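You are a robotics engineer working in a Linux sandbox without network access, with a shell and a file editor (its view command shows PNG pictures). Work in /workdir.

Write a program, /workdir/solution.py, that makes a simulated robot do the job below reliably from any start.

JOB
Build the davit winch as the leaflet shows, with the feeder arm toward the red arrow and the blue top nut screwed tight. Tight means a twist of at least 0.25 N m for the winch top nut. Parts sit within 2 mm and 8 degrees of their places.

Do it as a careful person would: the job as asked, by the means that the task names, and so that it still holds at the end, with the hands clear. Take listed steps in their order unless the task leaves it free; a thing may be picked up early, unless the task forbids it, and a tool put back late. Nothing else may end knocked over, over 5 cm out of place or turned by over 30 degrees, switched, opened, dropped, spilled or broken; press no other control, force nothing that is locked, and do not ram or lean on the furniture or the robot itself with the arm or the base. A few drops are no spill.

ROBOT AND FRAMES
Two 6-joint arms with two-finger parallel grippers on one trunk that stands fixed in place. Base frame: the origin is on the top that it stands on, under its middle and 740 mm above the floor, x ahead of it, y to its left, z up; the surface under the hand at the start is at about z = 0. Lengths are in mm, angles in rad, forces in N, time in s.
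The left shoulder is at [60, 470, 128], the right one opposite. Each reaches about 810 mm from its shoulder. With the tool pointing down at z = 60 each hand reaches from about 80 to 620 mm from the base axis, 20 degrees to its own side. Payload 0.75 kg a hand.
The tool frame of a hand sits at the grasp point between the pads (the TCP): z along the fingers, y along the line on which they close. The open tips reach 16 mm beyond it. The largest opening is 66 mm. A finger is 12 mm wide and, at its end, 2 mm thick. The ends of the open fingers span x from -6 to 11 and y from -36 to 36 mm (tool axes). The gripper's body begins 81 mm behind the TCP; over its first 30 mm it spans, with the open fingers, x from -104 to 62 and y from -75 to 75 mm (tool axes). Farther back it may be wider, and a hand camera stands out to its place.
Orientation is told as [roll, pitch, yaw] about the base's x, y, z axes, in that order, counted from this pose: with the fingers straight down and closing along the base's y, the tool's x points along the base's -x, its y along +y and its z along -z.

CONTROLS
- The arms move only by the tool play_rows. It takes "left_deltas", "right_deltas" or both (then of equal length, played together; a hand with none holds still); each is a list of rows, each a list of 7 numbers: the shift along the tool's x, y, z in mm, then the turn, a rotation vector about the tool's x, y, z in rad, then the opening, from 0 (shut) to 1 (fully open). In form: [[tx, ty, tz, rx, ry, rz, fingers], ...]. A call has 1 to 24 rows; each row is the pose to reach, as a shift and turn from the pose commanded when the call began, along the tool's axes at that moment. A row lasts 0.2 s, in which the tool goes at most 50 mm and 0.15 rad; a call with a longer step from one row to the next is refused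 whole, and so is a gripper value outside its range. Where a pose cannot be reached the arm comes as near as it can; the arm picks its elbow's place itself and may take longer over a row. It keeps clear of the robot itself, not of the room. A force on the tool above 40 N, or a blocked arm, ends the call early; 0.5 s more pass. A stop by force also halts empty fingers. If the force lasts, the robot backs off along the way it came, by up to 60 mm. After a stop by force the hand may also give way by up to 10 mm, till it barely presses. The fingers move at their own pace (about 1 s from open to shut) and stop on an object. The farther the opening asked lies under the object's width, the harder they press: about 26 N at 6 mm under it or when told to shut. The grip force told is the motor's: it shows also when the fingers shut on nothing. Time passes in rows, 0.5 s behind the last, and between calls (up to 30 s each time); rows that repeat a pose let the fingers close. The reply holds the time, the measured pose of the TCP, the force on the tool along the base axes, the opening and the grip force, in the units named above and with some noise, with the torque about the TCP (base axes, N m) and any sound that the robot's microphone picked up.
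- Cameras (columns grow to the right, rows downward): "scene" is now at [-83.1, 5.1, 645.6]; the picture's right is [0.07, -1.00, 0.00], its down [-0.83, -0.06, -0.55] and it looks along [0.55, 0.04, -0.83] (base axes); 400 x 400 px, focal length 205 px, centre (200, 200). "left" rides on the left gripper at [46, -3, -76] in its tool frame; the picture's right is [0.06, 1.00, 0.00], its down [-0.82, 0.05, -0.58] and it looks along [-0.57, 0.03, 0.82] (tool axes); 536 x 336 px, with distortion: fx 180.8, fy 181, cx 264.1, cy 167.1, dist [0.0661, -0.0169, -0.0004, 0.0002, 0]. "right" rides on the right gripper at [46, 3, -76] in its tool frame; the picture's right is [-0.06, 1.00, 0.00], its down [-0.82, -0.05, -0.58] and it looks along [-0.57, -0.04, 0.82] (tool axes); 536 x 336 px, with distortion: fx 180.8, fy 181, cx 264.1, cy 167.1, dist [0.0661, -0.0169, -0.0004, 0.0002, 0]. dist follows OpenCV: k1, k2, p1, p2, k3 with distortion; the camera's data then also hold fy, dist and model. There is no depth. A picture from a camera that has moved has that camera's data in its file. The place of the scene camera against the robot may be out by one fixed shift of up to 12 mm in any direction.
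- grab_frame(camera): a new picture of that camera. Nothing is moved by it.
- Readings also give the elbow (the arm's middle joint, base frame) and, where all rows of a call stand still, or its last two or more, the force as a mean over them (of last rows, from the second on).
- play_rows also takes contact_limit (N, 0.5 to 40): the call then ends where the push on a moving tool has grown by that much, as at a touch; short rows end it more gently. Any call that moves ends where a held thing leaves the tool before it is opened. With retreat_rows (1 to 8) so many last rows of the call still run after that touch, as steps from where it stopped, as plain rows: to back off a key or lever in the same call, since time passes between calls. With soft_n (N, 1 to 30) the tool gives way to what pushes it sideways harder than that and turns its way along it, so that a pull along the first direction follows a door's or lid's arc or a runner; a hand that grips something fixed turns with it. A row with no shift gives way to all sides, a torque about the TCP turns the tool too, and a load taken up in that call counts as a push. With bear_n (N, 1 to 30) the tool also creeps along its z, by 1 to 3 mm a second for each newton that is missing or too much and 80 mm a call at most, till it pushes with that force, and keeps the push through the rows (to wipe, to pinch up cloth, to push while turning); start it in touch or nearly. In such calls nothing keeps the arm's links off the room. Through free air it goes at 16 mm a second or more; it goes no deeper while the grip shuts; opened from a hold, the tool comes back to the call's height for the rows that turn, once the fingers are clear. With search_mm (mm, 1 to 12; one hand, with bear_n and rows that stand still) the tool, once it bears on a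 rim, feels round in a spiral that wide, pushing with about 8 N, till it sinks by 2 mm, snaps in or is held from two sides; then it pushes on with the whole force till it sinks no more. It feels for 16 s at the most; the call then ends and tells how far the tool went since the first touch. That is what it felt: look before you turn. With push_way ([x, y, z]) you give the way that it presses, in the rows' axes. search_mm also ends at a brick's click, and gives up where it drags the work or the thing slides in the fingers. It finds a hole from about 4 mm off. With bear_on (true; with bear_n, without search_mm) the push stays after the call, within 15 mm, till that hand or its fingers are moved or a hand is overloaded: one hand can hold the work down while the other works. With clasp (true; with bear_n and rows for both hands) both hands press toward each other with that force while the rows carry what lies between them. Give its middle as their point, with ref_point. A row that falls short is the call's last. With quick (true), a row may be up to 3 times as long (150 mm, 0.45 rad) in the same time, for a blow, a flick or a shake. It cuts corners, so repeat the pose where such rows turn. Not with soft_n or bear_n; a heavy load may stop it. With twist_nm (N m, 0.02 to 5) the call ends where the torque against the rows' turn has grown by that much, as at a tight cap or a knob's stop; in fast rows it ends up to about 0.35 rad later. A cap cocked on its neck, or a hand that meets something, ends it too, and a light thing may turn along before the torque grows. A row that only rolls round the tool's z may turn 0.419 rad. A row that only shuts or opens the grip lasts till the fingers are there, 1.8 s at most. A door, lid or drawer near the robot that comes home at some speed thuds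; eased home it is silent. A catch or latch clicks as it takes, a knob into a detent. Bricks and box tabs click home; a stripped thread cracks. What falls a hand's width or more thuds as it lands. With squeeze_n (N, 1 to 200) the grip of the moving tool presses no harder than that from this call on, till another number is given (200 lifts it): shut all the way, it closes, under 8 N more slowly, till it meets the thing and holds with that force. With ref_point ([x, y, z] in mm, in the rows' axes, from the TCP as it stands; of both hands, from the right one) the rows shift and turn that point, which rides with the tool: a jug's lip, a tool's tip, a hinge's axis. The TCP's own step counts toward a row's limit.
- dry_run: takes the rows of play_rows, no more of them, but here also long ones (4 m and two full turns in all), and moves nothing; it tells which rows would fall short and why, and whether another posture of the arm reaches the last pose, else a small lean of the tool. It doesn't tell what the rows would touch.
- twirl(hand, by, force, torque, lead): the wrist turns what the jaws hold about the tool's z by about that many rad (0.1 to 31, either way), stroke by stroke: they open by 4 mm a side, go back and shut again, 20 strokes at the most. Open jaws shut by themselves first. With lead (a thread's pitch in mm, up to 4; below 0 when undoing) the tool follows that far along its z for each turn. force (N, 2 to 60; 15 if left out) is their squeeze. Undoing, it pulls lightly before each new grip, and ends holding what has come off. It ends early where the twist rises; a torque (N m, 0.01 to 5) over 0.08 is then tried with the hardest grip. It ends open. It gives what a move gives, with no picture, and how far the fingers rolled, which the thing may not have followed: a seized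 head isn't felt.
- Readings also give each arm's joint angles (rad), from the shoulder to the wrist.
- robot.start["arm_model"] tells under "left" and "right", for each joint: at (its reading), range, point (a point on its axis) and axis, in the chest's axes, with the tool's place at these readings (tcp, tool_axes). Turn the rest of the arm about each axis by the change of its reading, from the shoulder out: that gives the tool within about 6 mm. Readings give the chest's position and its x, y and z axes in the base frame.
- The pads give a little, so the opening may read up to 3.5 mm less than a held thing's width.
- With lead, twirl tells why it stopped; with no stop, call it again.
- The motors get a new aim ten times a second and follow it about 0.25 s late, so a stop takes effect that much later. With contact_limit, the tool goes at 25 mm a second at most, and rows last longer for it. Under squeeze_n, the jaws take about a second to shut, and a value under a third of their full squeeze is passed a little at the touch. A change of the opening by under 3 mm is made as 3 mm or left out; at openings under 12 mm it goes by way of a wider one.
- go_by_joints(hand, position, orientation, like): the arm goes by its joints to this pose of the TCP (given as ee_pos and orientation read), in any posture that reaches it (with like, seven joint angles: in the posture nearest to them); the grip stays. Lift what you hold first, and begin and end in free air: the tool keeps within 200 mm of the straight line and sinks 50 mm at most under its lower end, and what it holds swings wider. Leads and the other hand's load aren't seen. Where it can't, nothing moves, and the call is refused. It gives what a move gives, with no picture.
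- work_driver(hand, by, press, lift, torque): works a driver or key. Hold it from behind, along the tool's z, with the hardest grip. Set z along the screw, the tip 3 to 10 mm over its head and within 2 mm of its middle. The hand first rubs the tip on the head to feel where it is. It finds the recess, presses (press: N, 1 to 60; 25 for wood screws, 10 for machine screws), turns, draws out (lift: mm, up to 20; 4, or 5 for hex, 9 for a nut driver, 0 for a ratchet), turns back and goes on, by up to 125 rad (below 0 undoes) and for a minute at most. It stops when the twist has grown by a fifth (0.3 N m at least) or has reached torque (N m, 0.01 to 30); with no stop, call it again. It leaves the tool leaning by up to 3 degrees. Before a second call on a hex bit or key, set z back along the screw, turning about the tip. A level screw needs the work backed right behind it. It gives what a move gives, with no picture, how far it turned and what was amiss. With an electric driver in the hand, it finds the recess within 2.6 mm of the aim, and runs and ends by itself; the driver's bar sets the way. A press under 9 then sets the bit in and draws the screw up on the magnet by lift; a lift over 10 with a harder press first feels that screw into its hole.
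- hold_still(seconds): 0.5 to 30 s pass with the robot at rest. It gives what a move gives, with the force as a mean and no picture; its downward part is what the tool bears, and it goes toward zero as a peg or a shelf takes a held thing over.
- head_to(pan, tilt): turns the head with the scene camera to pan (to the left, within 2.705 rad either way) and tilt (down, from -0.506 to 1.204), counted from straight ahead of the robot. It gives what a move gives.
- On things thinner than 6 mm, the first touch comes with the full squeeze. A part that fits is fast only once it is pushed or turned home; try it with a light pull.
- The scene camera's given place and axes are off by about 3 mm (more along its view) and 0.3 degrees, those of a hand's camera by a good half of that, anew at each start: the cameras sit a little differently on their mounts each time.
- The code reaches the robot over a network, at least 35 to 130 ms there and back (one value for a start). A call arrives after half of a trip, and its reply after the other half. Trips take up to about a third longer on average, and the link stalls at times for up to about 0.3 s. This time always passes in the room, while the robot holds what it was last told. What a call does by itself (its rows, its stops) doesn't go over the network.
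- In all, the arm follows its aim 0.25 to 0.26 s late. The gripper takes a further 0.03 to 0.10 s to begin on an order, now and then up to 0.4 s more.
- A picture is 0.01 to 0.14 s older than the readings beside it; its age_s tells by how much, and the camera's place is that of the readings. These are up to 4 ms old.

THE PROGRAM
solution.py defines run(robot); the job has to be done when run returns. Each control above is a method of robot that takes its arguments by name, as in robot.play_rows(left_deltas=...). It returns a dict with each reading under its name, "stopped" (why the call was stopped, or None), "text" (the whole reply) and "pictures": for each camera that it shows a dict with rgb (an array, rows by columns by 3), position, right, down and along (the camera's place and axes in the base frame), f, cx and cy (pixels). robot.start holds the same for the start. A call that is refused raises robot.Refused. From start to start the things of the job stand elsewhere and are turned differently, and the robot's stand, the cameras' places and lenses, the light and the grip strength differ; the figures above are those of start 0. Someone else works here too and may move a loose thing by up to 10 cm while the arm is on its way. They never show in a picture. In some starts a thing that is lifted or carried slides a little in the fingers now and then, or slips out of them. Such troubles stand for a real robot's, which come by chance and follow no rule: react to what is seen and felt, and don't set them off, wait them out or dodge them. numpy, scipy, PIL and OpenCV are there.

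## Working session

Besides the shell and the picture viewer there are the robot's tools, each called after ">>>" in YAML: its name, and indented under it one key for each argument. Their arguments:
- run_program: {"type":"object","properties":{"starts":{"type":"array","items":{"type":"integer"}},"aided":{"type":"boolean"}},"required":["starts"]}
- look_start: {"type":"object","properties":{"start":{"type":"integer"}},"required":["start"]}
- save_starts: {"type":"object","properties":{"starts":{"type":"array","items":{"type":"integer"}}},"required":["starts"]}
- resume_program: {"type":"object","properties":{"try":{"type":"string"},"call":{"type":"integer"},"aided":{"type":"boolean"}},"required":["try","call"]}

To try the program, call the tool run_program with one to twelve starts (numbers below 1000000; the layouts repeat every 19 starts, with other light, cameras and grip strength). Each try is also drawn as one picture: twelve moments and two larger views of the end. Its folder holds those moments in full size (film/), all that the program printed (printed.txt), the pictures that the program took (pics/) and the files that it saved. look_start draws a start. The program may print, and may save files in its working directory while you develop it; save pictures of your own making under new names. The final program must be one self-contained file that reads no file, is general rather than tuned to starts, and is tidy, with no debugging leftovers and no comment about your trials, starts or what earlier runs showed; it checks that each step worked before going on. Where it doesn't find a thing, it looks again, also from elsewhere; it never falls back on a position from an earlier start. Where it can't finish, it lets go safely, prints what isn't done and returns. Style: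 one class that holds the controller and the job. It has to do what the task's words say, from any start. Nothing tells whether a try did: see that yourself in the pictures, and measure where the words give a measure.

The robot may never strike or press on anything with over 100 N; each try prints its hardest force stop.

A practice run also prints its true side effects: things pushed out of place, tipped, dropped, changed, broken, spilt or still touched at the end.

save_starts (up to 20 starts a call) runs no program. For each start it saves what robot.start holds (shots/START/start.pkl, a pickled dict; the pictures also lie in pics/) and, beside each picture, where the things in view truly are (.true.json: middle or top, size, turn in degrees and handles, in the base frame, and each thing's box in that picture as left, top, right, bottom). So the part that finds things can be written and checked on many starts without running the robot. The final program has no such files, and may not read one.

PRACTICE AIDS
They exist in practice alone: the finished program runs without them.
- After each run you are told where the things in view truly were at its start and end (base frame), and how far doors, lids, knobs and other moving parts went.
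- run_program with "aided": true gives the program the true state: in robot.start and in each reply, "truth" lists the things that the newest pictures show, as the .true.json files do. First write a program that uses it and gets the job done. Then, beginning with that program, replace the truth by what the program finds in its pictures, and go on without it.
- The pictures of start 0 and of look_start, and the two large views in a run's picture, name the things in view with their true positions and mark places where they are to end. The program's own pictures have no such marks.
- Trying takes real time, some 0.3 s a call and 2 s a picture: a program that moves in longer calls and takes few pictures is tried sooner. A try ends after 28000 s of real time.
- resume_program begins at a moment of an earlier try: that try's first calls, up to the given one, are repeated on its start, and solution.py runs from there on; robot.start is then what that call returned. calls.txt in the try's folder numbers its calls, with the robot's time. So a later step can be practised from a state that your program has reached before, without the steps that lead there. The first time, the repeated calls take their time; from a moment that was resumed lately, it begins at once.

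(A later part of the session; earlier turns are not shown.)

```bash
cd /workdir; cat dev/z28.py; echo ------; cat dev/z29.py; echo -----; cat src/g_look.py
```

```text
from off import *
import json,os
# the first steps of the program on saved starts: camera places, pedestal, mat, leaflet
class R:
    Refused=KeyError
    def grab_frame(s,camera): return s.start
rows=[]
for n in sorted(int(x) for x in os.listdir('/workdir/shots') if int(x)>=int(sys.argv[1])):
    r=R(); r.start=pickle.load(open(f'/workdir/shots/{n}/start.pkl','rb')); w=Winch(r); t=''
    for a in w.arms:
        w.place_camera(a); v=make_view(r.start['pictures'][a.name])
        f=fit_outline(v,lambda eye:finger_outline(66),inverse(a.given),spread_of((1.3,1.3,2),0.002),(12,7,4,2,2),frame=np.eye(4))
        d=norm((inverse(f.pose)-a.mount)[:3,3]); rows.append((a.mount-a.given)[:3,3])
        t+=' %s %.2f %s%s'%(a.name[0],a.mount_support,rows[-1].round(0),' OLD-WRONG %.2f'%f.support if d>.8 else '')
    ok=w.view_scene(r.start['pictures']['scene'])
    T=json.load(open(f'/workdir/shots/{n}/pics/000_scene.true.json')); T=T if isinstance(T,list) else T.get('things',T)
    L=[x for x in T if 'leaflet' in x['name']]
    dp=w.pedestal[:2,3]-PED[:2,3] if w.pedestal is not None else None
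    dl=(apply(w.leaflet,(0,(LEAFLET.foot-LEAFLET.foot)/2,0))[:2]-dp-np.array([v for k,v in L[0].items() if k.startswith(('middle','mid','cent'))][0][:2])).round() if ok and L else None
    print(n,t,'| scene',ok,dp if dp is None else dp.round(),'%.0f'%np.degrees(wrap(yaw_of(w.pedestal)-math.pi/4,TURN/4)) if dp is not None else '', 'mat',np.sort(w.mat.half).round() if w.mat else None,'leaf',dl,flush=True)
print(np.std(rows,0),abs(np.array(rows)).max(0))
------
from off import *
import json,os
res=[]
for n in sorted(int(x) for x in os.listdir('/workdir/shots')):
    S=pickle.load(open(f'/workdir/shots/{n}/start.pkl','rb')); v=make_view(S['pictures']['scene'])
    M,m=spot_pedestal(v,(350,0),300,np.radians(np.arange(0,90,10))); mat=spot_mat(v,M); L,k=spot_leaflet(v,mat)
    im=cv2.resize(v.rgb,None,fx=1,fy=1)
    c=[(s*210,y,z) for y,z,ss in((-96,2,(-1,1)),(50,265,(1,-1))) for s in ss]
    cv2.polylines(im,[np.round(pixels_of(v,apply(L,c))).astype(np.int32)],True,(255,0,255),1); cv2.putText(im,'%d %.2f %.2f'%(n,m,k),(5,390),0,.6,(255,255,0),2)
    res.append((k,m,n,im,L))
res.sort(key=lambda r:r[0]); print([(r[2],round(r[0],2)) for r in res[:12]]); print('ped',sorted(round(r[1],2) for r in res)[:8])
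print('leaflet x,y,yaw range',np.min([[*r[4][:2,3],np.degrees(yaw_of(r[4]))] for r in res],0),np.max([[*r[4][:2,3],np.degrees(yaw_of(r[4]))] for r in res],0))
sheet([r[3] for r in res[:4]],4)
-----

    # ------------------------------------------------------------ looking

    def look(self, arm):
        """A picture from this hand, with the fingers blotted out."""
        view = make_view(self.robot.grab_frame(camera=arm.name)['pictures'][arm.name])
        arm.read = view.read = view.camera @ inverse(arm.given)
        view.joints = arm.q
        view.camera = self.tool(arm) @ arm.mount
        mask_fingers(view, arm.mount, arm.gap)
        return view

    def adopt(self, arm, view, fit):
        arm.errors, arm.doubt = fit.errors, fit.doubt
        view.camera = self.tool(arm) @ arm.mount

    def sight_pedestal(self, arm, view, first=None):
        """Refines the arm's errors from the pedestal. False if it doesn't show well enough."""
        back = inverse(self.pedestal)
        covers = [(*apply(back, (x, y, 0))[:2], *rest) for x, y, *rest in self.parts_bulk(arm.held)]
        reaches = (6, 4, 3, 2, 2) if first is None else (12, 9, 6, 4, 3, 2, 2)
        fit = observe(arm, view, lambda eye: pedestal_outline(eye, covers), self.pedestal, reaches, (0.55, 30), first)
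        if fit is None or fit.oddness > 8:
            return False
        self.adopt(arm, view, fit)
        return True

    def outline_of(self, part, place, holder=()):
        """The part's outline, less what other things hide of it at this place."""
        others = [row for row in self.room(part).cylinders[1:]
                  if not (holder and norm(row[:2] - place[:2, 3]) < 5)]

        def outline(eye):
            edges = part_outline(part.form, eye, holder)
            return edges[~behind(apply(place, edges[:, :3]), apply(place, eye), others, 0.8)]
        return outline

    def fit_part(self, arm, view, part, place, doubt=None):
        """Fits a part that lies about here; with doubt, whatever was seen of it before is set aside."""
        if doubt:
            watch_anew(arm, part.form, doubt)
        return observe(arm, view, self.outline_of(part, place, part.holder), place, (4, 3, 2, 1.5), (0.45, 10),
                       form=part.form)

    def resting(self, form, place, eye):
        """The place, moved along the line of sight till the part bears on the mat or the plate."""
        points, ray = apply(place, part_points(form)), place[:3, 3] - eye
        above = (points[:, 2] - np.where(self.on_plate(points, 3), PLATE_TOP, MAT)).min()
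        return shifted(place, -above * ray / ray[2]) if form.askew else place

    def settle(self, arm, view, part, fit):
        self.adopt(arm, view, fit)
        turn, period = yaw_of(inverse(part.place) @ fit.place), part.form.period
        place = fit.place @ pose(rot(2, (period and wrap(turn, period)) - turn))
        part.place = self.resting(part.form, place, view.camera[:3, 3])

    def spot_again(self, arm, view, part, half):
        """Finds the part within half of where it was last seen. False if it isn't there."""
        fits = []
        for hit in spot_part(view, part.form, part.place, half, 2):
            fit = self.fit_part(arm, view, part, hit.place, 2.5)
            if fit and hit.match + fit.support > 0.95:
                fits.append(fit)
        if fits:
            self.settle(arm, view, part, max(fits, key=lambda fit: fit.support))
        return bool(fits)

    def follow_part(self, arm, part):
        """Looks at the part that the hand is nearing."""
        view = self.look(arm)
        self.sight_pedestal(arm, view)
        fit = self.fit_part(arm, view, part, part.place)
        if fit and fit.oddness < 5 and fit.support > 0.6:
            self.settle(arm, view, part, fit)
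        elif not self.spot_again(arm, view, part, 8):
            raise Setback('the part is not where it was')

    def fit_grip(self, arm, view, spread, reaches):
        """Fits the held part, which may have moved in the fingers by this spread."""
        expected = inverse(arm.mount) @ arm.grip @ arm.illusion
        total = spread + depth_doubt(arm.held.form, expected)
        fit = fit_outline(view, self.outline_of(arm.held, self.tool(arm) @ arm.grip), expected, total, reaches)
        fit.grip = arm.grip @ from_vector(spread @ np.linalg.solve(total, to_vector(inverse(expected) @ fit.pose)))
        return fit

    def holds(self, arm):
        return arm.held is not None and arm.gap > 0.4 * min(hold.width for hold in arm.held.form.holds)

    def check_hold(self, arm):
        if not self.holds(arm):
            raise Setback('it slipped out of the fingers')

    def watch(self, arm, guided=False, anew=False):
        """Looks how the held part sits in the fingers, and where the hand is against the pedestal.

        Faint edges mislead, so unless it is looked at anew, a slide is believed only where it fits far better.
        A part that is guided can slide only up or down.
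        """
        self.check_hold(arm)
        view = self.look(arm)
        fit = kept = self.fit_grip(arm, view, play_in_grip(arm, 0.05, 0.001), (2, 1.5))
        if not guided:
            near = self.fit_grip(arm, view, play_in_grip(arm, (0.7, 0.3, 0.7), (0.01, 0.015, 0.005)), (6, 4, 3, 2, 1.5))
            fit = near if near.support > max(0.45, fit.support + (0.08 if anew else 0.22)) else fit
        if anew or fit.support < 0.55 * arm.matched:
            spread = spread_of((0.2, 0.2, 3), 0.003) if guided else play_in_grip(arm, (3, 0.55, 3), (0.02, 0.12, 0.02))
            slid = self.fit_grip(arm, view, spread, (8, 6, 4, 3, 2, 1.5))
            fit = slid if slid.support > fit.support + 0.3 and slid.count >= 10 else fit
        if fit is not kept:
            arm.grip, arm.illusion = fit.grip, inverse(fit.grip) @ arm.mount @ fit.pose
        arm.matched = fit.support if anew else (arm.matched + fit.support) / 2
        blot(view, apply(fit.pose, part_points(arm.held.form)), 5)
        self.sight_pedestal(arm, view)

    def seen_at(self, arm, part, place):
        """Whether the hand's camera shows the top of the part at this place on the pedestal."""
        view, outline = self.look(arm), self.outline_of(part, place)
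        self.sight_pedestal(arm, view)

        def top(eye):
            edges = outline(eye)
            return edges[edges[:, 2] > part.form.height - 9]

        expected = inverse(view.camera) @ place
        fit = fit_outline(view, top, expected, spread_of((0.7, 0.7, 2), (0.01, 0.01, 0.06)), (5, 4, 3, 2, 1.5))
        off = to_vector(inverse(expected) @ fit.pose)
        return fit.support > part.form.shows and fit.count > 11 and norm(off[:2]) < 2.5 and abs(off[2]) < 3

    def is_seated(self, arm, part, place):
        """Looks for the part at this place: from where the hand is, then from elsewhere."""
        if self.seen_at(arm, part, place):
            return True
        for option in vantages(self.room(), arm, place[:3, 3] + part.form.height * UP, 190)[:11:5]:
            if self.try_travel(arm, option.tool) and self.seen_at(arm, part, place):
                return True
        return False

    # ------------------------------------------------------------ finding the things

    def view_scene(self, picture):
        """Finds pedestal, mat and leaflet, to about a centimetre; the pedestal's yaw up to quarter turns."""
        view = make_view(picture)
        place, match = spot_pedestal(view, (350, 0), 300, np.radians(np.arange(0, 90, 10)))
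        if match < 0.5:
            return False
        edges = np.vstack([loop(PLATE, PLATE_TOP, 9, 0.06), rim(60, 34.7)])
        place = view.camera @ fit_outline(view, lambda eye: edges, inverse(view.camera) @ place,
                                          spread_of((8, 8, 3), (0.005, 0.005, 0.1)), (3, 2, 1.5)).pose
        self.pedestal = upright([*place[:2, 3], 0], yaw_of(place))
        self.mat = spot_mat(view, self.pedestal)
        self.leaflet, match = spot_leaflet(view, self.mat)
        return match > 0.4

    def find_bench(self):
        pan, tilt = self.reply['head pan, tilt']
        seen = self.view_scene(self.reply['pictures']['scene'])
        for by in (0.0, 0.3, -0.3):
            if not seen:
                self.reply = self.robot.head_to(pan=pan + by, tilt=min(1.2, tilt + 0.1))
                seen = self.view_scene(self.robot.grab_frame(camera='scene')['pictures']['scene'])
        if not seen:
            raise Setback('the pedestal and the leaflet were not found')
        for arm in self.arms:
            self.regain(arm)
            self.park(arm)
        self.view_scene(self.robot.grab_frame(camera='scene')['pictures']['scene'])

    def place_camera(self, arm):
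        """Learns the camera's place on the hand from the open fingers, unless another picture showed them better."""
        view = make_view(self.robot.grab_frame(camera=arm.name)['pictures'][arm.name])
        for by in block(*[(-4, 0, 4)] * 3):
            fit = fit_outline(view, lambda eye: finger_outline(66), inverse(arm.given), spread_of((1.5, 1.5, 2), 0.002),
                              (12, 7, 4, 2, 2), inverse(shifted(arm.given, by)), np.eye(4))
            if fit.support > arm.mount_support:
                arm.mount, arm.mount_support = inverse(fit.pose), fit.support

    def calibrate(self, arm, quarters):
        """Learns the camera's place, and the arm's errors from several views of the pedestal."""
        self.place_camera(arm)
        options = vantages(self.room(), arm, self.pedestal[:3, 3] + 60 * UP, 250)
        visited, good = [], 0
        while options and good < 3 and len(visited) < 7:
            option = min(options, key=lambda option: option.cost - 5 * min(
                [norm(to_vector(inverse(option.tool) @ tool)[3:]) for tool in visited] + [0.8]))
            options = [other for other in options if other is not option]
            visited.append(option.tool)
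            if not self.try_travel(arm, option.tool):
                continue
            if arm.mount_support < 0.9:
                self.place_camera(arm)
            view = self.look(arm)
            if good:
                good += self.sight_pedestal(arm, view)
                continue
            yaws = yaw_of(self.pedestal) + np.radians([90 * k + off for k in range(quarters) for off in (-5, 0, 5)])
            place, match = spot_pedestal(view, self.pedestal[:2, 3], 45, yaws)
            if match > 0.6:
                turn = round(wrap(yaw_of(place) - yaw_of(self.pedestal)) / (TURN / 4)) * TURN / 4
                self.pedestal = self.pedestal @ pose(rot(2, turn))
                good += self.sight_pedestal(arm, view, place)
        if not good:
            raise Setback(f'the {arm.name} hand does not see the pedestal')

    def on_plate(self, points, margin=0):
        return (abs(apply(inverse(self.pedestal), points)[..., :2]) < np.subtract(PLATE[0], margin)).all(-1)

    def on_mat(self, points):
        return (abs(apply(inverse(self.mat.place), points)[..., :2]) < self.mat.half).all(-1)

    def mat_cells(self, step, margin):
        xs, ys = [np.linspace(-half, half, round(2 * half / step) + 1) for half in self.mat.half - margin]
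        cells = apply(self.mat.place, block(xs, ys, (0,)))
        return cells[~self.on_plate(cells)]

    def covered(self, view, cells):
        """Which of these points show well in the view."""
        eye = view.camera[:3, 3]
        local = apply(inverse(view.camera), cells)
        near = (norm(local) < self.floor + 210) & (eye[2] - cells[:, 2] > 0.6 * norm(local)) & (local[:, 2] > 0)
        for offset in block((-15, 15), (-15, 15), (0,)):
            near &= in_sight(view, pixels_of(view, cells + offset))
        return near & ~behind(cells, eye, self.room().cylinders[1:], 5)

    def spot_form(self, arm, view, kind, form, cells):
        """What looks like a part of this form among the cells. Stray forms and former letdowns count for less."""
        centre, eye = (cells.min(0) + cells.max(0))[:2] / 2, view.camera[:3, 3]
        hits = spot_part(view, form, upright([*centre, form.rests]), norm(cells[:, :2] - centre).max() + 25, 4)
        if form.standing or form.askew:
            hits = [closer for hit in hits for closer in spot_closer(view, form, hit.place)]
        found = []
        for hit in hits:
            part, at = Record(kind=kind, form=form, place=hit.place, holder=form.holder, eye=eye), hit.place[:3, 3]
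            near = form.askew if self.on_plate(at) else self.on_mat(at) and norm((cells - at)[:, :2]).min() < 35
            fit = self.fit_part(arm, view, part, hit.place, 2.5) if near else None
            part.score = hit.match + fit.support - 0.15 * (form is not SHAPES[kind]) if fit else 0.0
            if part.score > (0.9 if form.askew else 1.0):
                part.place = self.resting(form, fit.place, eye)
                part.score -= 0.25 * sum(one.form is form and norm((one.place - part.place)[:2, 3]) < 12
                                         for one in self.letdowns)
                found.append(part)
        return found

    def sift(self, candidates, wanted):
        """The best candidates that lie neither in nor behind other things, where a part is easily mistaken."""
        chosen = []
        for part in sorted(candidates, key=lambda part: -part.score - 0.012 * min(part.form.radius, 25)):
            room_for = sum(other.kind == part.kind for other in chosen) < wanted.count(part.kind)
            taken = np.array([*self.room().cylinders, *[row for other in chosen for row in bulk_of(other)]])
            apart = (norm(taken[:, :2] - part.place[:2, 3]) > taken[:, 2] + 0.7 * part.form.radius).all()
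            face = apply(part.place, [part.form.face[0] * UP])
            if room_for and apart and not behind(face, part.eye, taken[1:], -3).any():
                chosen.append(part)
        return chosen

    def survey(self, wanted, around=None, strays=STRAYS, repeat=0):
        """Looks over the mat, or first around a point, till parts of all these kinds are found.

        Each repeat takes other points of view, as low as the height of such parts allows.
        """
        cells = self.mat_cells(25, 20)
        self.floor = min(TALLEST, 40 + max(SHAPES[kind].height for kind in wanted)) if repeat else TALLEST
        worth = np.ones(len(cells)) if around is None else np.exp(-norm(cells - around) / 70)
        room, options, candidates, chosen = self.room(), [], [], []
        for arm in self.arms:
            lens = self.look(arm)
            for target in self.mat_cells(110, 55):
                for option in vantages(room, arm, target, self.floor + 125)[repeat::5][:2]:
                    lens.camera = option.tool @ arm.mount
                    options.append(Record(arm=arm, tool=option.tool, cost=option.cost, shows=self.covered(lens, cells)))
        while options and worth.any() and (len(chosen) < len(wanted) or min(part.score for part in chosen) < 1.15):
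            best = max(options, key=lambda option: worth @ option.shows / (4 + option.cost + 4 * option.arm.parked))
            options = [option for option in options if option is not best]
            if not worth @ best.shows:
                break
            if not self.try_travel(best.arm, best.tool):
                continue
            view = self.look(best.arm)
            self.sight_pedestal(best.arm, view)
            shows = self.covered(view, cells)
            worth[shows] = 0
            sure = [part.kind for part in chosen if part.score > 1.4]
            for kind, form in [*SHAPES.items(), *strays]:
                if shows.any() and sure.count(kind) < wanted.count(kind):
                    candidates += self.spot_form(best.arm, view, kind, form, cells[shows])
            chosen = self.sift(candidates, wanted)
        self.loose += chosen
        self.floor = MAT
```

```bash
cd /workdir; cat src/b_vision.py; cat dev/off.py; cat dev/ed.py
```

```text
from a_geometry import *  #DEV


# ---------------------------------------------------------------- cameras

def camera_pose(picture):
    U, _, V = np.linalg.svd(np.c_[picture['right'], picture['down'], picture['along']])
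    return pose(U @ V, picture['position'])


def make_view(picture):
    rgb = np.asarray(picture['rgb'], np.uint8)
    return Record(rgb=rgb, soft=cv2.GaussianBlur(rgb.astype(np.float32), (0, 0), 0.6),
                  focal=np.array([picture['f'], picture.get('fy', picture['f'])], float),
                  centre=np.array([picture['cx'], picture['cy']], float),
                  dist=np.array(picture.get('dist', np.zeros(5)), float),
                  camera=camera_pose(picture), blind=np.zeros(rgb.shape[:2], np.uint8))


def project(view, points):
    """Pixels of points that are given in the camera's frame."""
    depth = np.maximum(points[..., 2], 1e-3)
    x, y = points[..., 0] / depth, points[..., 1] / depth
    k1, k2, p1, p2, k3 = view.dist
    r2 = np.minimum(x * x + y * y, 3.2)
    k = 1 + r2 * (k1 + r2 * (k2 + r2 * k3))
    near = r2 < 3.2
    u = x * k + near * (2 * p1 * x * y + p2 * (r2 + 2 * x * x))
    v = y * k + near * (p1 * (r2 + 2 * y * y) + 2 * p2 * x * y)
    return np.stack([u, v], -1) * view.focal + view.centre


def pixels_of(view, points):
    return project(view, apply(inverse(view.camera), points))


def in_sight(view, uv, margin=3):
    h, w = view.blind.shape
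    ok = (uv[..., 0] > margin) & (uv[..., 0] < w - 1 - margin) & (uv[..., 1] > margin) & (uv[..., 1] < h - 1 - margin)
    at = np.round(uv[ok]).astype(int)
    ok[ok] = view.blind[at[:, 1], at[:, 0]] == 0
    return ok


def sample(image, uv):
    uv = np.clip(uv, -1000, 2000).astype(np.float32)
    grid = uv if uv.ndim == 3 else uv[:, None]
    values = cv2.remap(image, grid, None, cv2.INTER_LINEAR, borderMode=cv2.BORDER_REPLICATE)
    return values if uv.ndim == 3 else values[:, 0]


def blot(view, points, grow):
    """Marks the convex hull of these points (camera's frame) as hidden."""
    hull = cv2.convexHull(np.clip(np.round(project(view, points)), -3000, 3000).astype(np.int32))
    cv2.fillConvexPoly(view.blind, hull, 1)
    cv2.polylines(view.blind, [hull], True, 1, grow)


def tints(rgb):
    """How green, how warm and how red each pixel is, whatever its brightness."""
    r, g, b = rgb[..., 0], rgb[..., 1], rgb[..., 2]
    level = (r + g + b) / 3 + 8
    return np.stack([(g - (r + b) / 2) / level, (r - b) / level, (r - g) / level], -1)


# ---------------------------------------------------------------- outlines
# An outline is an array of rows: a point on an edge and the edge's direction there.

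def rim(radius, z, centre=(0, 0), count=None):
    count = count or int(np.clip(radius * 2.2, 16, 56))
    a = (np.arange(count) + 0.5) * 2 * math.pi / count
    return np.c_[centre[0] + radius * np.cos(a), centre[1] + radius * np.sin(a), np.full(count, z),
                 -np.sin(a), np.cos(a), 0 * a]


def segment(a, b, count, skip=0.12):
    a, b = np.array(a, float), np.array(b, float)
    along = np.linspace(skip, 1 - skip, count)[:, None] if count > 1 else np.array([[0.5]])
    return np.c_[a + (b - a) * along, np.tile((b - a) / norm(b - a), (count, 1))]


def loop(corners, z, spacing, skip=0.12):
    corners = np.c_[np.array(corners, float), np.full(len(corners), z)]
    return np.vstack([segment(a, b, max(1, round(norm(b - a) / spacing)), skip)
                      for a, b in zip(corners, np.roll(corners, -1, 0))])


def flanks(radius, low, high, eye, centre=(0, 0), count=8):
    """The two lines where an upright cylinder turns away from the eye."""
    away = eye[:2] - centre
    middle, half = math.atan2(away[1], away[0]), math.acos(min(1.0, radius / max(norm(away), 1e-6)))
    feet = [np.r_[centre, 0] + radius * heading(middle + side * half) for side in (1, -1)]
    return np.vstack([segment(foot + low * UP, foot + high * UP, count) for foot in feet])


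def facing(edges, eye, sign=1):
    """Those points of a counter-clockwise edge whose outer wall faces the eye (or faces away)."""
    outward = np.c_[edges[:, 4], -edges[:, 3]]
    return edges[sign * ((eye[:2] - edges[:, :2]) * outward).sum(1) > 0]


def behind(points, eye, cylinders, pad=0.0):
    """Which points are hidden by upright cylinders, each given as (x, y, radius, bottom, top)."""
    way = eye - points
    rise = np.where(abs(way[:, 2]) < 1e-6, 1e-6, way[:, 2])
    hidden = np.zeros(len(points), bool)
    for x, y, radius, low, high in cylinders:
        a, b = (low + 0.3 - points[:, 2]) / rise, (high - 0.3 - points[:, 2]) / rise
        enter, leave = np.maximum(np.minimum(a, b), 0), np.minimum(np.maximum(a, b), 1)
        off = points[:, :2] - (x, y)
        t = np.clip(-(off * way[:, :2]).sum(1) / ((way[:, :2] ** 2).sum(1) + 1e-9), enter, np.maximum(enter, leave))
        own = (norm(off) < radius + 0.5) & (points[:, 2] > low - 0.5) & (points[:, 2] < high + 0.5)
        hidden |= (leave > enter) & (norm(off + t[:, None] * way[:, :2]) < np.where(own, radius - 0.2, radius + pad))
    return hidden


def nearest_edges(view, uv, normals, reach):
    """For each pixel: the offset to the likeliest edge along its normal, and that edge's contrast."""
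    steps = np.arange(-reach - 1, reach + 1.01, 0.5)
    colours = sample(view.soft, uv[:, None] + steps[None, :, None] * normals[:, None])
    slope = norm(colours[:, 2:] - colours[:, :-2])
    steps = steps[1:-1]
    inner = slope[:, 1:-1]
    merit = inner * ((inner >= slope[:, :-2]) & (inner >= slope[:, 2:])) * np.exp(-(steps[1:-1] / reach) ** 2)
    rows, best = np.arange(len(uv)), merit.argmax(1) + 1
    a, b, c = slope[rows, best - 1], slope[rows, best], slope[rows, best + 1]
    offsets = steps[best] + 0.5 * np.clip(0.5 * (a - c) / np.minimum(a - 2 * b + c, -1e-6), -0.5, 0.5)
    level = colours[rows, best + 1].mean(1) + 25
    return offsets, np.where(merit.max(1) > 0, b / level, 0)


def fit_outline(view, outline, seen_at, spread, reaches, first=None, frame=None):
    """Fits a pose in the camera's frame so that the outline lies on the picture's edges.

    outline(eye) gives the edges that show from the eye's place. seen_at is the expected pose, and spread
    its covariance for small motions of frame (the thing's own frame unless another is given).
    """
    frame = seen_at if frame is None else frame
    within = inverse(frame) @ seen_at
    motion = np.zeros(6) if first is None else to_vector(inverse(frame) @ first @ inverse(within))
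    prior = np.linalg.inv(spread)
    result = Record(pose=seen_at, spread=spread, support=0.0, count=0)
    for reach in reaches:
        M = frame @ from_vector(motion) @ within
        edges = outline(inverse(M)[:3, 3])
        points = apply(M, edges[:, :3])
        uv = project(view, points)
        ok = (points[:, 2] > 15) & in_sight(view, uv)
        if ok.sum() < 6:
            return result
        edges, points, uv = edges[ok], points[ok], uv[ok]
        along = project(view, points + 0.2 * edges[:, 3:6] @ M[:3, :3].T) - uv
        normals = np.c_[-along[:, 1], along[:, 0]] / (norm(along)[:, None] + 1e-9)
        offsets, contrast = nearest_edges(view, uv, normals, reach)
        pull = np.stack([((project(view, points + 0.05 * axis) - uv) * normals).sum(1) / 0.05
                         for axis in frame[:3, :3].T], 1)
        J = np.c_[pull, np.cross(apply(inverse(frame), points) - motion[:3], pull)]
        trust = np.clip((contrast - 0.04) / 0.16, 0, 1) / 0.6 ** 2
        step = np.zeros(6)
        for scale in max(0.45, reach / 5) * np.array([2.5, 1.6, 1, 1]):
            weight = trust / (1 + ((offsets - J @ step) / scale) ** 2) ** 2
            information = J.T @ (weight[:, None] * J) + prior
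            step = np.linalg.solve(information, J.T @ (weight * offsets) - prior @ motion)
        motion = motion + step
        agrees = (abs(offsets - J @ step) < 0.8) & (contrast > 0.07)
        result = Record(pose=frame @ from_vector(motion) @ within, spread=np.linalg.inv(information),
                        support=float(agrees.mean()), count=int(agrees.sum()))
    return result


def spread_of(shift, turn):
    return np.diag(np.r_[np.broadcast_to(shift, 3), np.broadcast_to(turn, 3)] ** 2)
import sys,glob,pickle,time; sys.path[:0]=['/workdir/dev','/workdir/src']
from built import *
import vis0
np.set_printoptions(precision=2,suppress=True,linewidth=200)
FALLEN={k:f for k,f in STRAYS if f.standing}
def upgrade(w):
    for a in w.arms:
        if len(a.errors)<26: a.errors=np.r_[a.errors,0,0,0]; a.doubt=np.pad(a.doubt,(0,3)); a.doubt[20:]=0; a.doubt[:,20:]=0
    for p in w.loose+w.fitted: p.form=(FALLEN if getattr(p.form,'standing',None) else ASKEW if getattr(p.form,'askew',0) else BARE if SHAPES[p.kind].holder and not p.form.holder else SHAPES)[p.kind]
    w.letdowns=[]; w.failed_holds=[]
BARE={k:f for k,f in STRAYS if not f.askew and not f.standing}
ASKEW={k:f for k,f in STRAYS if f.askew}
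IDX=[0,1,3,4,5,6]
def toolpose(rep,h): return pose(Rotation.from_euler('xyz',rep[h+'_orientation']).as_matrix()@POINTING_DOWN,rep[h+'_ee_pos'])
def mkarm(S,h):
    a=arm_dimensions(S['arm_model'][h],np.array([0,0,128.])); a.name=h
    a.given=inverse(toolpose(S,h))@camera_pose(S['pictures'][h])
    r=fit_outline(make_view(S['pictures'][h]),lambda eye:finger_outline(66),inverse(a.given),spread_of([1.3,1.3,2],.002),(12,7,4,2,2),frame=np.eye(4))
    a.mount=inverse(r.pose); a.errors=np.zeros(26); a.doubt=np.diag(ERROR_SPREAD**2); a.q=None
    return a
def mkview(a,p):
    v=make_view(p); v.read=v.camera@inverse(a.given); v.joints=joints_for(a,v.read)
    if v.joints is None: v.joints=np.array(p['rep'][a.name+'_joint angles'])[IDX]*([-1,1,1,-1,1,-1] if a.name=='left' else 1)
    mask_fingers(v,a.mount,p['rep'][a.name+'_finger_gap']); aim(a,v); return v
def aim(a,v): v.camera=true_pose(a,v.joints,v.read)[0]@a.mount
PED=upright([357.3,74.3,0],math.pi/4)
def overlay(v,items,sc=2):
    im=None
    for M,out in items:
        e=out(inverse(M)[:3,3]); P=apply(M,e[:,:3]); uv=project(v,P); ok=(P[:,2]>15)&in_sight(v,uv)
        im=vis0.draw({'rgb':v.rgb},uv[ok],sc,img=im)
    return im
def loadv(run,n):
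    d,name,v=pickle.load(open(f'/workdir/runs/{run}/vw/{int(n):04d}.pkl','rb')); w=Winch.__new__(Winch); w.__dict__.update(d)
    upgrade(w)
    a=[a for a in w.arms if a.name==name][0]; v=Record(**v); v.soft=cv2.GaussianBlur(v.rgb.astype(np.float32),(0,0),.6); v.blind=np.zeros(v.rgb.shape[:2],np.uint8); mask_fingers(v,a.mount,a.gap)
    return w,a,v
def zoom(v,items,c=(264,122),h=40,S=400,blind=True):
    sc=S/(2*h); im=cv2.warpAffine(v.rgb,np.array([[sc,0,(h-c[0])*sc],[0,sc,(h-c[1])*sc]]),(S,S),flags=cv2.INTER_CUBIC); im=(255*(im/255.)**.65).astype(np.uint8)
    for i,(M,out) in enumerate(items):
        e=out(inverse(M)[:3,3]); Q=apply(M,e[:,:3]); uv=project(v,Q); ok=(Q[:,2]>15)&(in_sight(v,uv) if blind else True)
        for u in uv[ok]: cv2.circle(im,tuple(np.round((u-c+h)*sc*4).astype(int).tolist()),5,[(0,255,255),(255,0,255),(255,255,0)][i%3],-1,cv2.LINE_AA,2)
    return np.ascontiguousarray(im[::-1,::-1])
def sheet(ims,cols=4,f='/tmp/m1.png'):
    ims=ims+[0*ims[0]]*(-len(ims)%cols); vis0.save(f,np.vstack([np.hstack(ims[i:i+cols]) for i in range(0,len(ims),cols)]))
def sub(f,a,b):
    f='/workdir/'+f; s=open(f).read(); assert s.count(a)==1,(f,a,s.count(a)); open(f,'w').write(s.replace(a,b))
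def between(f,a,b,new):
    f='/workdir/'+f; s=open(f).read(); i=s.index(a); j=s.index(b,i) if b else len(s); open(f,'w').write(s[:i]+new+s[j:])
```

```bash
cd /workdir; cat src/h_job.py
```

```text
    # ------------------------------------------------------------ handling parts

    def plan(self, part, step):
        """The next leg of the part's way. It ends at the part's seat or, without gates, on the mat for another hold."""
        form, room, seat = part.form, self.room(part), self.pedestal @ step.seat
        here = hold_costs(room, self.arms, form, part.place, 20, 12)
        if not form.standing:
            there = hold_costs(room, self.arms, form, seat, step.gates[0] - seat[2, 3], 5)
            endings = setting_down(form, there, seat, step.gates)
        elif form.standing.holder:
            endings = standing_up(room, self.arms, form, [seat], step.gates)
        else:
            endings = standing_up(room, self.arms, form, map(upright, self.free_spots(room, form)[:4]), ())
        best = best_leg(form, self.arms, here, endings)
        needs_holder = form.holder or part_points(form)[:, 2].min() < 0
        if best.cost > here.min() + endings.costs.min() + 6 and not needs_holder:
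            turns = np.arange(0, TURN, TURN / (8 if form.standing else 4 if form.period > 1 else 1))
            for count, spot in enumerate(self.free_spots(room, form)):
                if count >= 8 and best.cost < math.inf:
                    break
                for turn in turns:
                    place = upright(spot, yaw_of(part.place) + turn)
                    between = hold_costs(room, self.arms, form, place, 20, 12)
                    leg = best_leg(form, self.arms, here, setting_down(form, between, place, ()))
                    leg.cost += best_leg(form, self.arms, between, endings).cost + 5
                    best = min(best, leg, key=lambda option: option.cost)
        best.part = part
        return best

    def free_spots(self, room, form):
        """Places on the mat, well apart, where such a part can be set down; those that suit both hands come first."""
        cells = [cell for cell in self.mat_cells(25, 40) if norm(cell[:2] - MAST[:2]) > 190
                 and clearance(room, cell[None] + 3 * UP, floor=False) > min(39, form.radius + 20)]
        spots = []
        for cell in sorted(cells, key=lambda cell: sum((norm(cell - arm.shoulder) - 480) ** 2 for arm in self.arms)):
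            if all(norm(cell - spot) > 60 for spot in spots):
                spots.append(cell)
        return spots

    def grasp(self, leg, rise):
        return shifted(grasp_pose(leg.form, leg.part.place, leg.hold, leg.tilt), rise * UP)

    def approach(self, leg):
        """Takes the hand over the part and finds it again. False if it has moved so that a new plan is needed."""
        arm, part, before = leg.arm, leg.part, leg.part.place
        self.use(arm)
        arm.opening = min(66.0, leg.hold.width + 14)
        self.travel(arm, self.grasp(leg, leg.form.height - leg.form.level + 40))
        view = self.look(arm)
        self.sight_pedestal(arm, view)
        if not self.spot_again(arm, view, part, 20):
            raise Setback('it is not where it was')
        change = to_vector(inverse(before) @ part.place)
        return norm(change[:3]) < 10 and abs(change[5]) < 0.35

    def reach_for(self, leg):
        """Brings the open fingers down on either side of the part, looking at it on the way."""
        arm, part = leg.arm, leg.part
        rises, short = [leg.form.height - leg.form.level + 8, 4, 0], 0
        for count in range(14):
            rise = rises.pop(0)
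            moved = self.nudge(arm, self.grasp(leg, rise), PADS)
            self.follow_part(arm, part)
            off = apply(self.tool(arm), PADS) - apply(self.grasp(leg, 0), PADS)
            x, y, z = off @ rot(2, yaw_of(part.place) + leg.hold.yaw)
            short = short + 1 if z > rise + 3.5 else 0
            if not moved or short > 2 or z > rise + 9:
                raise Setback('the fingers are blocked')
            if not rises:
                amiss = max(abs(x) / 1.8, abs(y) / 3, -z / 2.2) > 0.9 + 0.06 * count
                rises = [10, 4, 0] if amiss else [-0.3] if z > 0.7 + 0.3 * count else []
                if not rises:
                    return
        raise Setback('the fingers do not get to it')

    def pick(self, leg):
        arm, part = leg.arm, leg.part
        self.reach_for(leg)
        # The closing fingers centre the part between them and turn it till it lies flush.
        tool = self.tool(arm)
        x, y, _ = tool[:3, 1] @ part.place[:3, :3]
        arm.grip = inverse(tool) @ part.place @ pose(rot(2, math.atan2(-x, y) - leg.hold.yaw))
        arm.grip[1, 3] = (inverse(self.grasp(leg, 0)) @ part.place)[1, 3]
        arm.taken, arm.illusion = arm.grip, np.eye(4)
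        self.set_gap(arm, 0)
        if abs(arm.gap - leg.hold.width + 1.5) > 3.5:
            raise Setback('the fingers missed it')
        arm.held = part
        self.holders += holder_of(part)
        sunk, part.holder = sunk_depth(part.holder), []
        self.straight(arm, shifted(self.tool(arm), (3 * sunk + 15) * UP))
        self.watch(arm, anew=True)
        if leg.rights:
            self.regard_as(arm, leg.form.standing, leg.hold.stands)

    def regard_as(self, arm, form, frame):
        """From now on the held part counts as of this form, whose frame lies so in the former one's."""
        arm.held.form, arm.grip, arm.taken = form, arm.grip @ frame, arm.taken @ frame
        arm.illusion = inverse(frame) @ arm.illusion @ frame

    def carrying(self, arm, goal, level):
        """The tool's pose at which the held part is upright over its goal, with its bottom at this level."""
        return shifted(goal, (level - goal[2, 3]) * UP) @ inverse(arm.grip)

    def level(self, arm):
        return (self.tool(arm) @ arm.grip)[2, 3]

    def astray(self, arm, goal):
        """How far the held part is from the upright line through its goal."""
        return norm((self.tool(arm) @ arm.grip - goal)[:2, 3])

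    def lower(self, arm, goal, level, guided=True):
        """Brings the held part to this level over its goal, and looks at it."""
        body = apply(self.carrying(arm, goal, max(level, goal[2, 3])), HAND_BODY)
        if clearance(self.room(arm.held), body) < 1:
            raise Setback('it has slid so that the hand has no room')
        self.nudge(arm, self.carrying(arm, goal, level), arm.grip[:3, 3], not guided)
        self.watch(arm, guided)

    def feel(self, arm):
        """Lets the robot feel round for the way down."""
        self.play(arm, [arm.command] * 3, bear_n=5, push_way=list(map(float, -arm.command[2, :3])), search_mm=3)
        self.watch(arm, True)

    def sink(self, arm, goal, level):
        """Lowers a guided part by stages, so that a snag is noticed before the fingers slide. False if it sticks."""
        for aim in [*np.arange(self.level(arm) - 12, level + 6, -24), level]:
            if self.level(arm) > aim + 4:
                self.lower(arm, goal, aim)
            if self.level(arm) > aim + 7:
                self.feel(arm)
            if self.level(arm) > aim + 7:
                return False
        return True

    def pass_gate(self, arm, goal, gate, guided):
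        """Brings the held part past a level from which it is guided. False if it doesn't go in."""
        if guided and not self.sink(arm, goal, gate + 10):
            return False
        for above in (10, 5.5, 2):
            if self.level(arm) > gate + above + 1.5:
                self.lower(arm, goal, gate + above, guided)
        if self.level(arm) > gate - 2:
            if not guided and self.astray(arm, goal) > 4:
                return False
            self.lower(arm, goal, gate - 5)
        if self.level(arm) > gate - 2:
            self.feel(arm)
        return self.level(arm) < gate - 2

    def press_home(self, arm, goal, gates):
        """Lowers the held part onto its seat. False if it sticks, though it is felt round and turned to and fro."""
        seat = goal[2, 3]
        if not gates:
            self.lower(arm, goal, seat + 6, False)
        elif self.level(arm) > seat + 12 and not self.sink(arm, goal, seat + 6):
            return False
        for beyond_seat in (2, 5):
            self.lower(arm, goal, seat - beyond_seat)
            if self.level(arm) < seat + 1:
                break
        if not gates:
            return self.level(arm) < seat + 8
        if self.level(arm) > seat + 2.5:
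            self.feel(arm)
        for turn in (0.06, -0.06, 0.15, -0.15, 0.0):
            if seat + 2.2 < self.level(arm) < gates[-1] - 5:
                self.lower(arm, goal @ pose(rot(2, turn)), seat - 4)
        return self.level(arm) < seat + 2.5 and self.astray(arm, goal) < 5

    def put(self, arm, goal, gates):
        """Sets the held part down at its goal and lets go of it."""
        part, top = arm.held, max([goal[2, 3], *gates])
        self.travel(arm, self.carrying(arm, goal, top + 25))
        for attempt in range(5):
            # The picture may have misled or missed a slide: trust by turns the picture and the grip as it was taken.
            if attempt == 3:
                arm.grip, arm.illusion, arm.matched = arm.taken, np.eye(4), 0.0
            self.watch(arm, anew=attempt not in (0, 3))
            if all(self.pass_gate(arm, goal, gate, gate < top) for gate in gates) and self.press_home(arm, goal, gates):
                self.relax(arm)
                self.set_gap(arm, arm.gap + (7.5 if gates else 14))
                arm.held, part.place = None, goal
                self.rise(arm, 25)
                return
            self.rise(arm, max(10, top + 25 - self.level(arm)))
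        raise Setback('it does not go in')

    def put_back(self, leg):
        """Returns the held part to where it was taken from."""
        arm, part, holder = leg.arm, leg.part, leg.form.holder
        if self.astray(arm, self.pedestal) < 10 and self.level(arm) < POST_TOP + 15:
            self.rise(arm, POST_TOP + 25 - self.level(arm))
        if part.form is not leg.form:
            self.regard_as(arm, leg.form, inverse(leg.hold.stands))
        self.put(arm, part.place, [part.place[2, 3] + sunk_depth(holder)] if holder else [])
        part.holder = holder
        self.holders = [row for row in self.holders if row not in holder_of(part)]

    # ------------------------------------------------------------ the top nut

    def over_nut(self, yaw, level):
        """The tool's pose on the post's axis, with the fingertips 5 mm over this level."""
        return pose(tool_axes(yaw, 0), self.pedestal[:3, 3] + (level + 20.5) * UP)

    def plan_strokes(self, level):
        """The arm that is to turn the nut, the hand's yaw at which a stroke begins, and a stroke's angle."""
        room, options = self.room(), []
        for arm in self.arms:
            natural = math.atan2(*(self.pedestal[:3, 3] - arm.shoulder)[1::-1])
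            turns = np.linspace(2.2, -2.2, 23)
            tools = [self.over_nut(natural + turn, level) for turn in turns]
            free = [strain(room, arm, tool) < math.inf and clearance(room, apply(tool, HAND_BODY)) > 12
                    for tool in tools]
            cost = strain(room, arm, tools[11])
            options += [(cost - 2 * (turns[i] - turns[j]), arm, natural + turns[i], turns[i] - turns[j])
                        for i in range(23) for j in range(i + 4, 23) if all(free[i:j + 1])]
        if not options:
            raise Setback('no hand can turn it')
        return min(options, key=lambda option: option[0])[1:]

    def roll(self, arm, angle, down, pace, **options):
        """Turns the hand about its own axis while it goes down. False if the robot stopped it."""
        start, count = arm.command, math.ceil(abs(angle) / pace)
        poses = [start @ pose(rot(2, angle * share), down * share * UP) for share in np.arange(1, count + 1) / count]
        size = int(2.9 / pace)
        return all(self.play(arm, poses[first:first + size], **options) for first in range(0, count, size))

    def twist(self, arm):
        """The torque against a clockwise turn of the hand."""
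        return -arm.read[:3, 2] @ self.reply[arm.name + '_ft_torque']

    def pull_tight(self, arm, idle):
        """Turns on by small steps. True once the nut bears well over the twist that is asked."""
        twists = []
        for _ in range(12):
            self.play(arm, [arm.command @ pose(rot(2, 0.06))] * 3)
            twists.append(self.twist(arm) - idle)
            if twists[-1] > THREAD.tight + 0.09:
                return True
        return sorted(twists)[-2] > THREAD.tight + 0.03

    def tighten(self, nut):
        """Screws the nut down in strokes, and pulls it tight."""
        level, idle = nut.place[2, 3], 0.08
        arm, yaw, stroke = self.plan_strokes(level)
        self.use(arm)
        arm.opening = 2 * nut.form.radius + 14
        self.travel(arm, self.over_nut(yaw, level + 25))
        for count in range(int(45 / stroke)):
            for _ in range(4):
                self.sight_pedestal(arm, self.look(arm))
                goal = self.over_nut(yaw, level)
                if norm((self.tool(arm) - goal)[:3, 3]) < 1.3:
                    break
                self.nudge(arm, goal, np.zeros(3))
            self.set_gap(arm, 0)
            if abs(arm.gap - 2 * nut.form.radius + 2.5) > 4:
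                raise Setback('the fingers missed it')
            first = arm.q[5]
            ran = self.roll(arm, stroke, THREAD.pitch * stroke / TURN + (count == 0), 0.25, twist_nm=0.15)
            level = max(THREAD.end, level - THREAD.pitch * (arm.q[5] - first) / TURN)
            tight = not (ran and self.twist(arm) < 0.2) and self.pull_tight(arm, idle)
            self.set_gap(arm, 2 * nut.form.radius + 14)
            if tight:
                self.regain(arm)
                self.rise(arm, 25)
                nut.place = shifted(nut.place, (THREAD.end - nut.place[2, 3]) * UP)
                return
            self.roll(arm, first - arm.q[5], -2, 0.41)
        raise Setback('it does not get tight')

    # ------------------------------------------------------------ the job

    def prepare(self):
        self.find_bench()
        self.calibrate(self.arms[0], 4)
        self.calibrate(self.arms[1], 1)
        self.survey([step.kind for step in STEPS], strays=())

    def look_again(self, around, lost):
        """Sets aside what is known of the lost part and of those near a point, and looks for them anew."""
        doubtful = [part for part in self.loose if part is lost or norm(part.place[:2, 3] - around[:2]) < 60]
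        self.loose = [part for part in self.loose if not any(part is one for one in doubtful)]
        self.holders = [row for row in self.holders
                        if norm(row[:2] - around[:2]) > 25 or norm(row[:2] - lost.place[:2, 3]) > 5]
        self.survey([part.kind for part in doubtful], around)

    def let_go(self, arm):
        if arm.opening == 0:
            self.set_gap(arm, arm.gap + 10)
        arm.held = None
        self.rise(arm, 30)

    def recover(self, leg):
        """Gets the hand free after a setback and finds out where the part is. True if it has come to its seat."""
        arm, part = leg.arm, leg.part
        if self.holds(arm):
            try:
                self.put_back(leg)
                return False
            except Setback:
                if self.holds(arm):
                    raise
        around = (apply(self.tool(arm), PADS) if arm.held else part.place[:3, 3]) * (1, 1, 0)
        if not arm.held:
            self.letdowns.append(Record(form=part.form, place=part.place))
            self.failed_holds.append(self.grasp(leg, 0))
        self.let_go(arm)
        if leg.gates and norm((around - leg.goal[:3, 3])[:2]) < 25 and self.is_seated(arm, part, leg.goal):
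            return True
        self.look_again(around, part)
        return False

    def lying_about(self, kind):
        return [part for part in self.loose if part.kind == kind]

    def next_leg(self, step):
        """The best move for any loose part of the step's kind. Where there is none, such a part is sought anew."""
        legs = []
        for repeat in range(5):
            if legs:
                self.letdowns.append(Record(form=legs[0].form, place=legs[0].part.place))
                self.look_again(legs[0].part.place[:3, 3] * (1, 1, 0), legs[0].part)
            elif repeat:
                self.survey([step.kind], repeat=repeat)
            legs = [self.plan(part, step) for part in self.lying_about(step.kind)]
            if any(leg.cost < math.inf for leg in legs):
                return min(legs, key=lambda leg: leg.cost)
        raise Setback('no hold is found' if legs else 'it is not found')

    def fit(self, step):
        """Brings one part to its seat, beginning anew after a setback."""
        for _ in range(12):
            leg = self.next_leg(step)
            try:
                if not self.approach(leg):
                    continue
                self.pick(leg)
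                self.put(leg.arm, leg.goal, leg.gates)
                done = bool(leg.gates) and self.confirm(leg)
            except Setback as setback:
                print(f'{step.kind}: {setback}')
                done = self.recover(leg)
            if done:
                leg.part.place = leg.goal
                self.loose = [part for part in self.loose if part is not leg.part]
                self.fitted.append(leg.part)
                return
        raise Setback('it could not be fitted')

    def confirm(self, leg):
        """Whether the part, which was felt to go in, shows at its seat or at least lies nowhere else."""
        kind = leg.part.kind
        if self.is_seated(leg.arm, leg.part, leg.goal):
            return True
        count = len(self.lying_about(kind))
        self.look_again(leg.goal[:3, 3] * (1, 1, 0), leg.part)
        if len(self.lying_about(kind)) == count:
            return False
        print(f'{kind}: it went in and lies nowhere else, but the pictures do not confirm that it is seated')
        return True

    def leave(self):
        """Lowers whatever is still held till it rests on something, lets go and takes both hands away."""
        for arm in self.arms:
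            try:
                if self.holds(arm):
                    down = shifted(self.tool(arm), (MAT - self.level(arm)) * UP)
                    self.straight(arm, down, learn=False, contact_limit=15)
                if arm.opening == 0:
                    self.let_go(arm)
                if self.leaflet is not None:
                    self.park(arm)
            except Setback as setback:
                print(f'The {arm.name} hand could not be parked: {setback}')

    def build(self):
        undone = [f'fit the {step.kind}' for step in STEPS] + ['tighten the top nut']
        try:
            self.prepare()
            for step in STEPS:
                self.fit(step)
                undone.pop(0)
            self.tighten(self.fitted[-1])
            print('The winch is built and its top nut is tight.')
        except (Setback, self.robot.Refused) as setback:
            print(f'Stopped ({setback}). Not done: {", ".join(undone)}.')
        self.leave()


def run(robot):
    Winch(robot).build()
```

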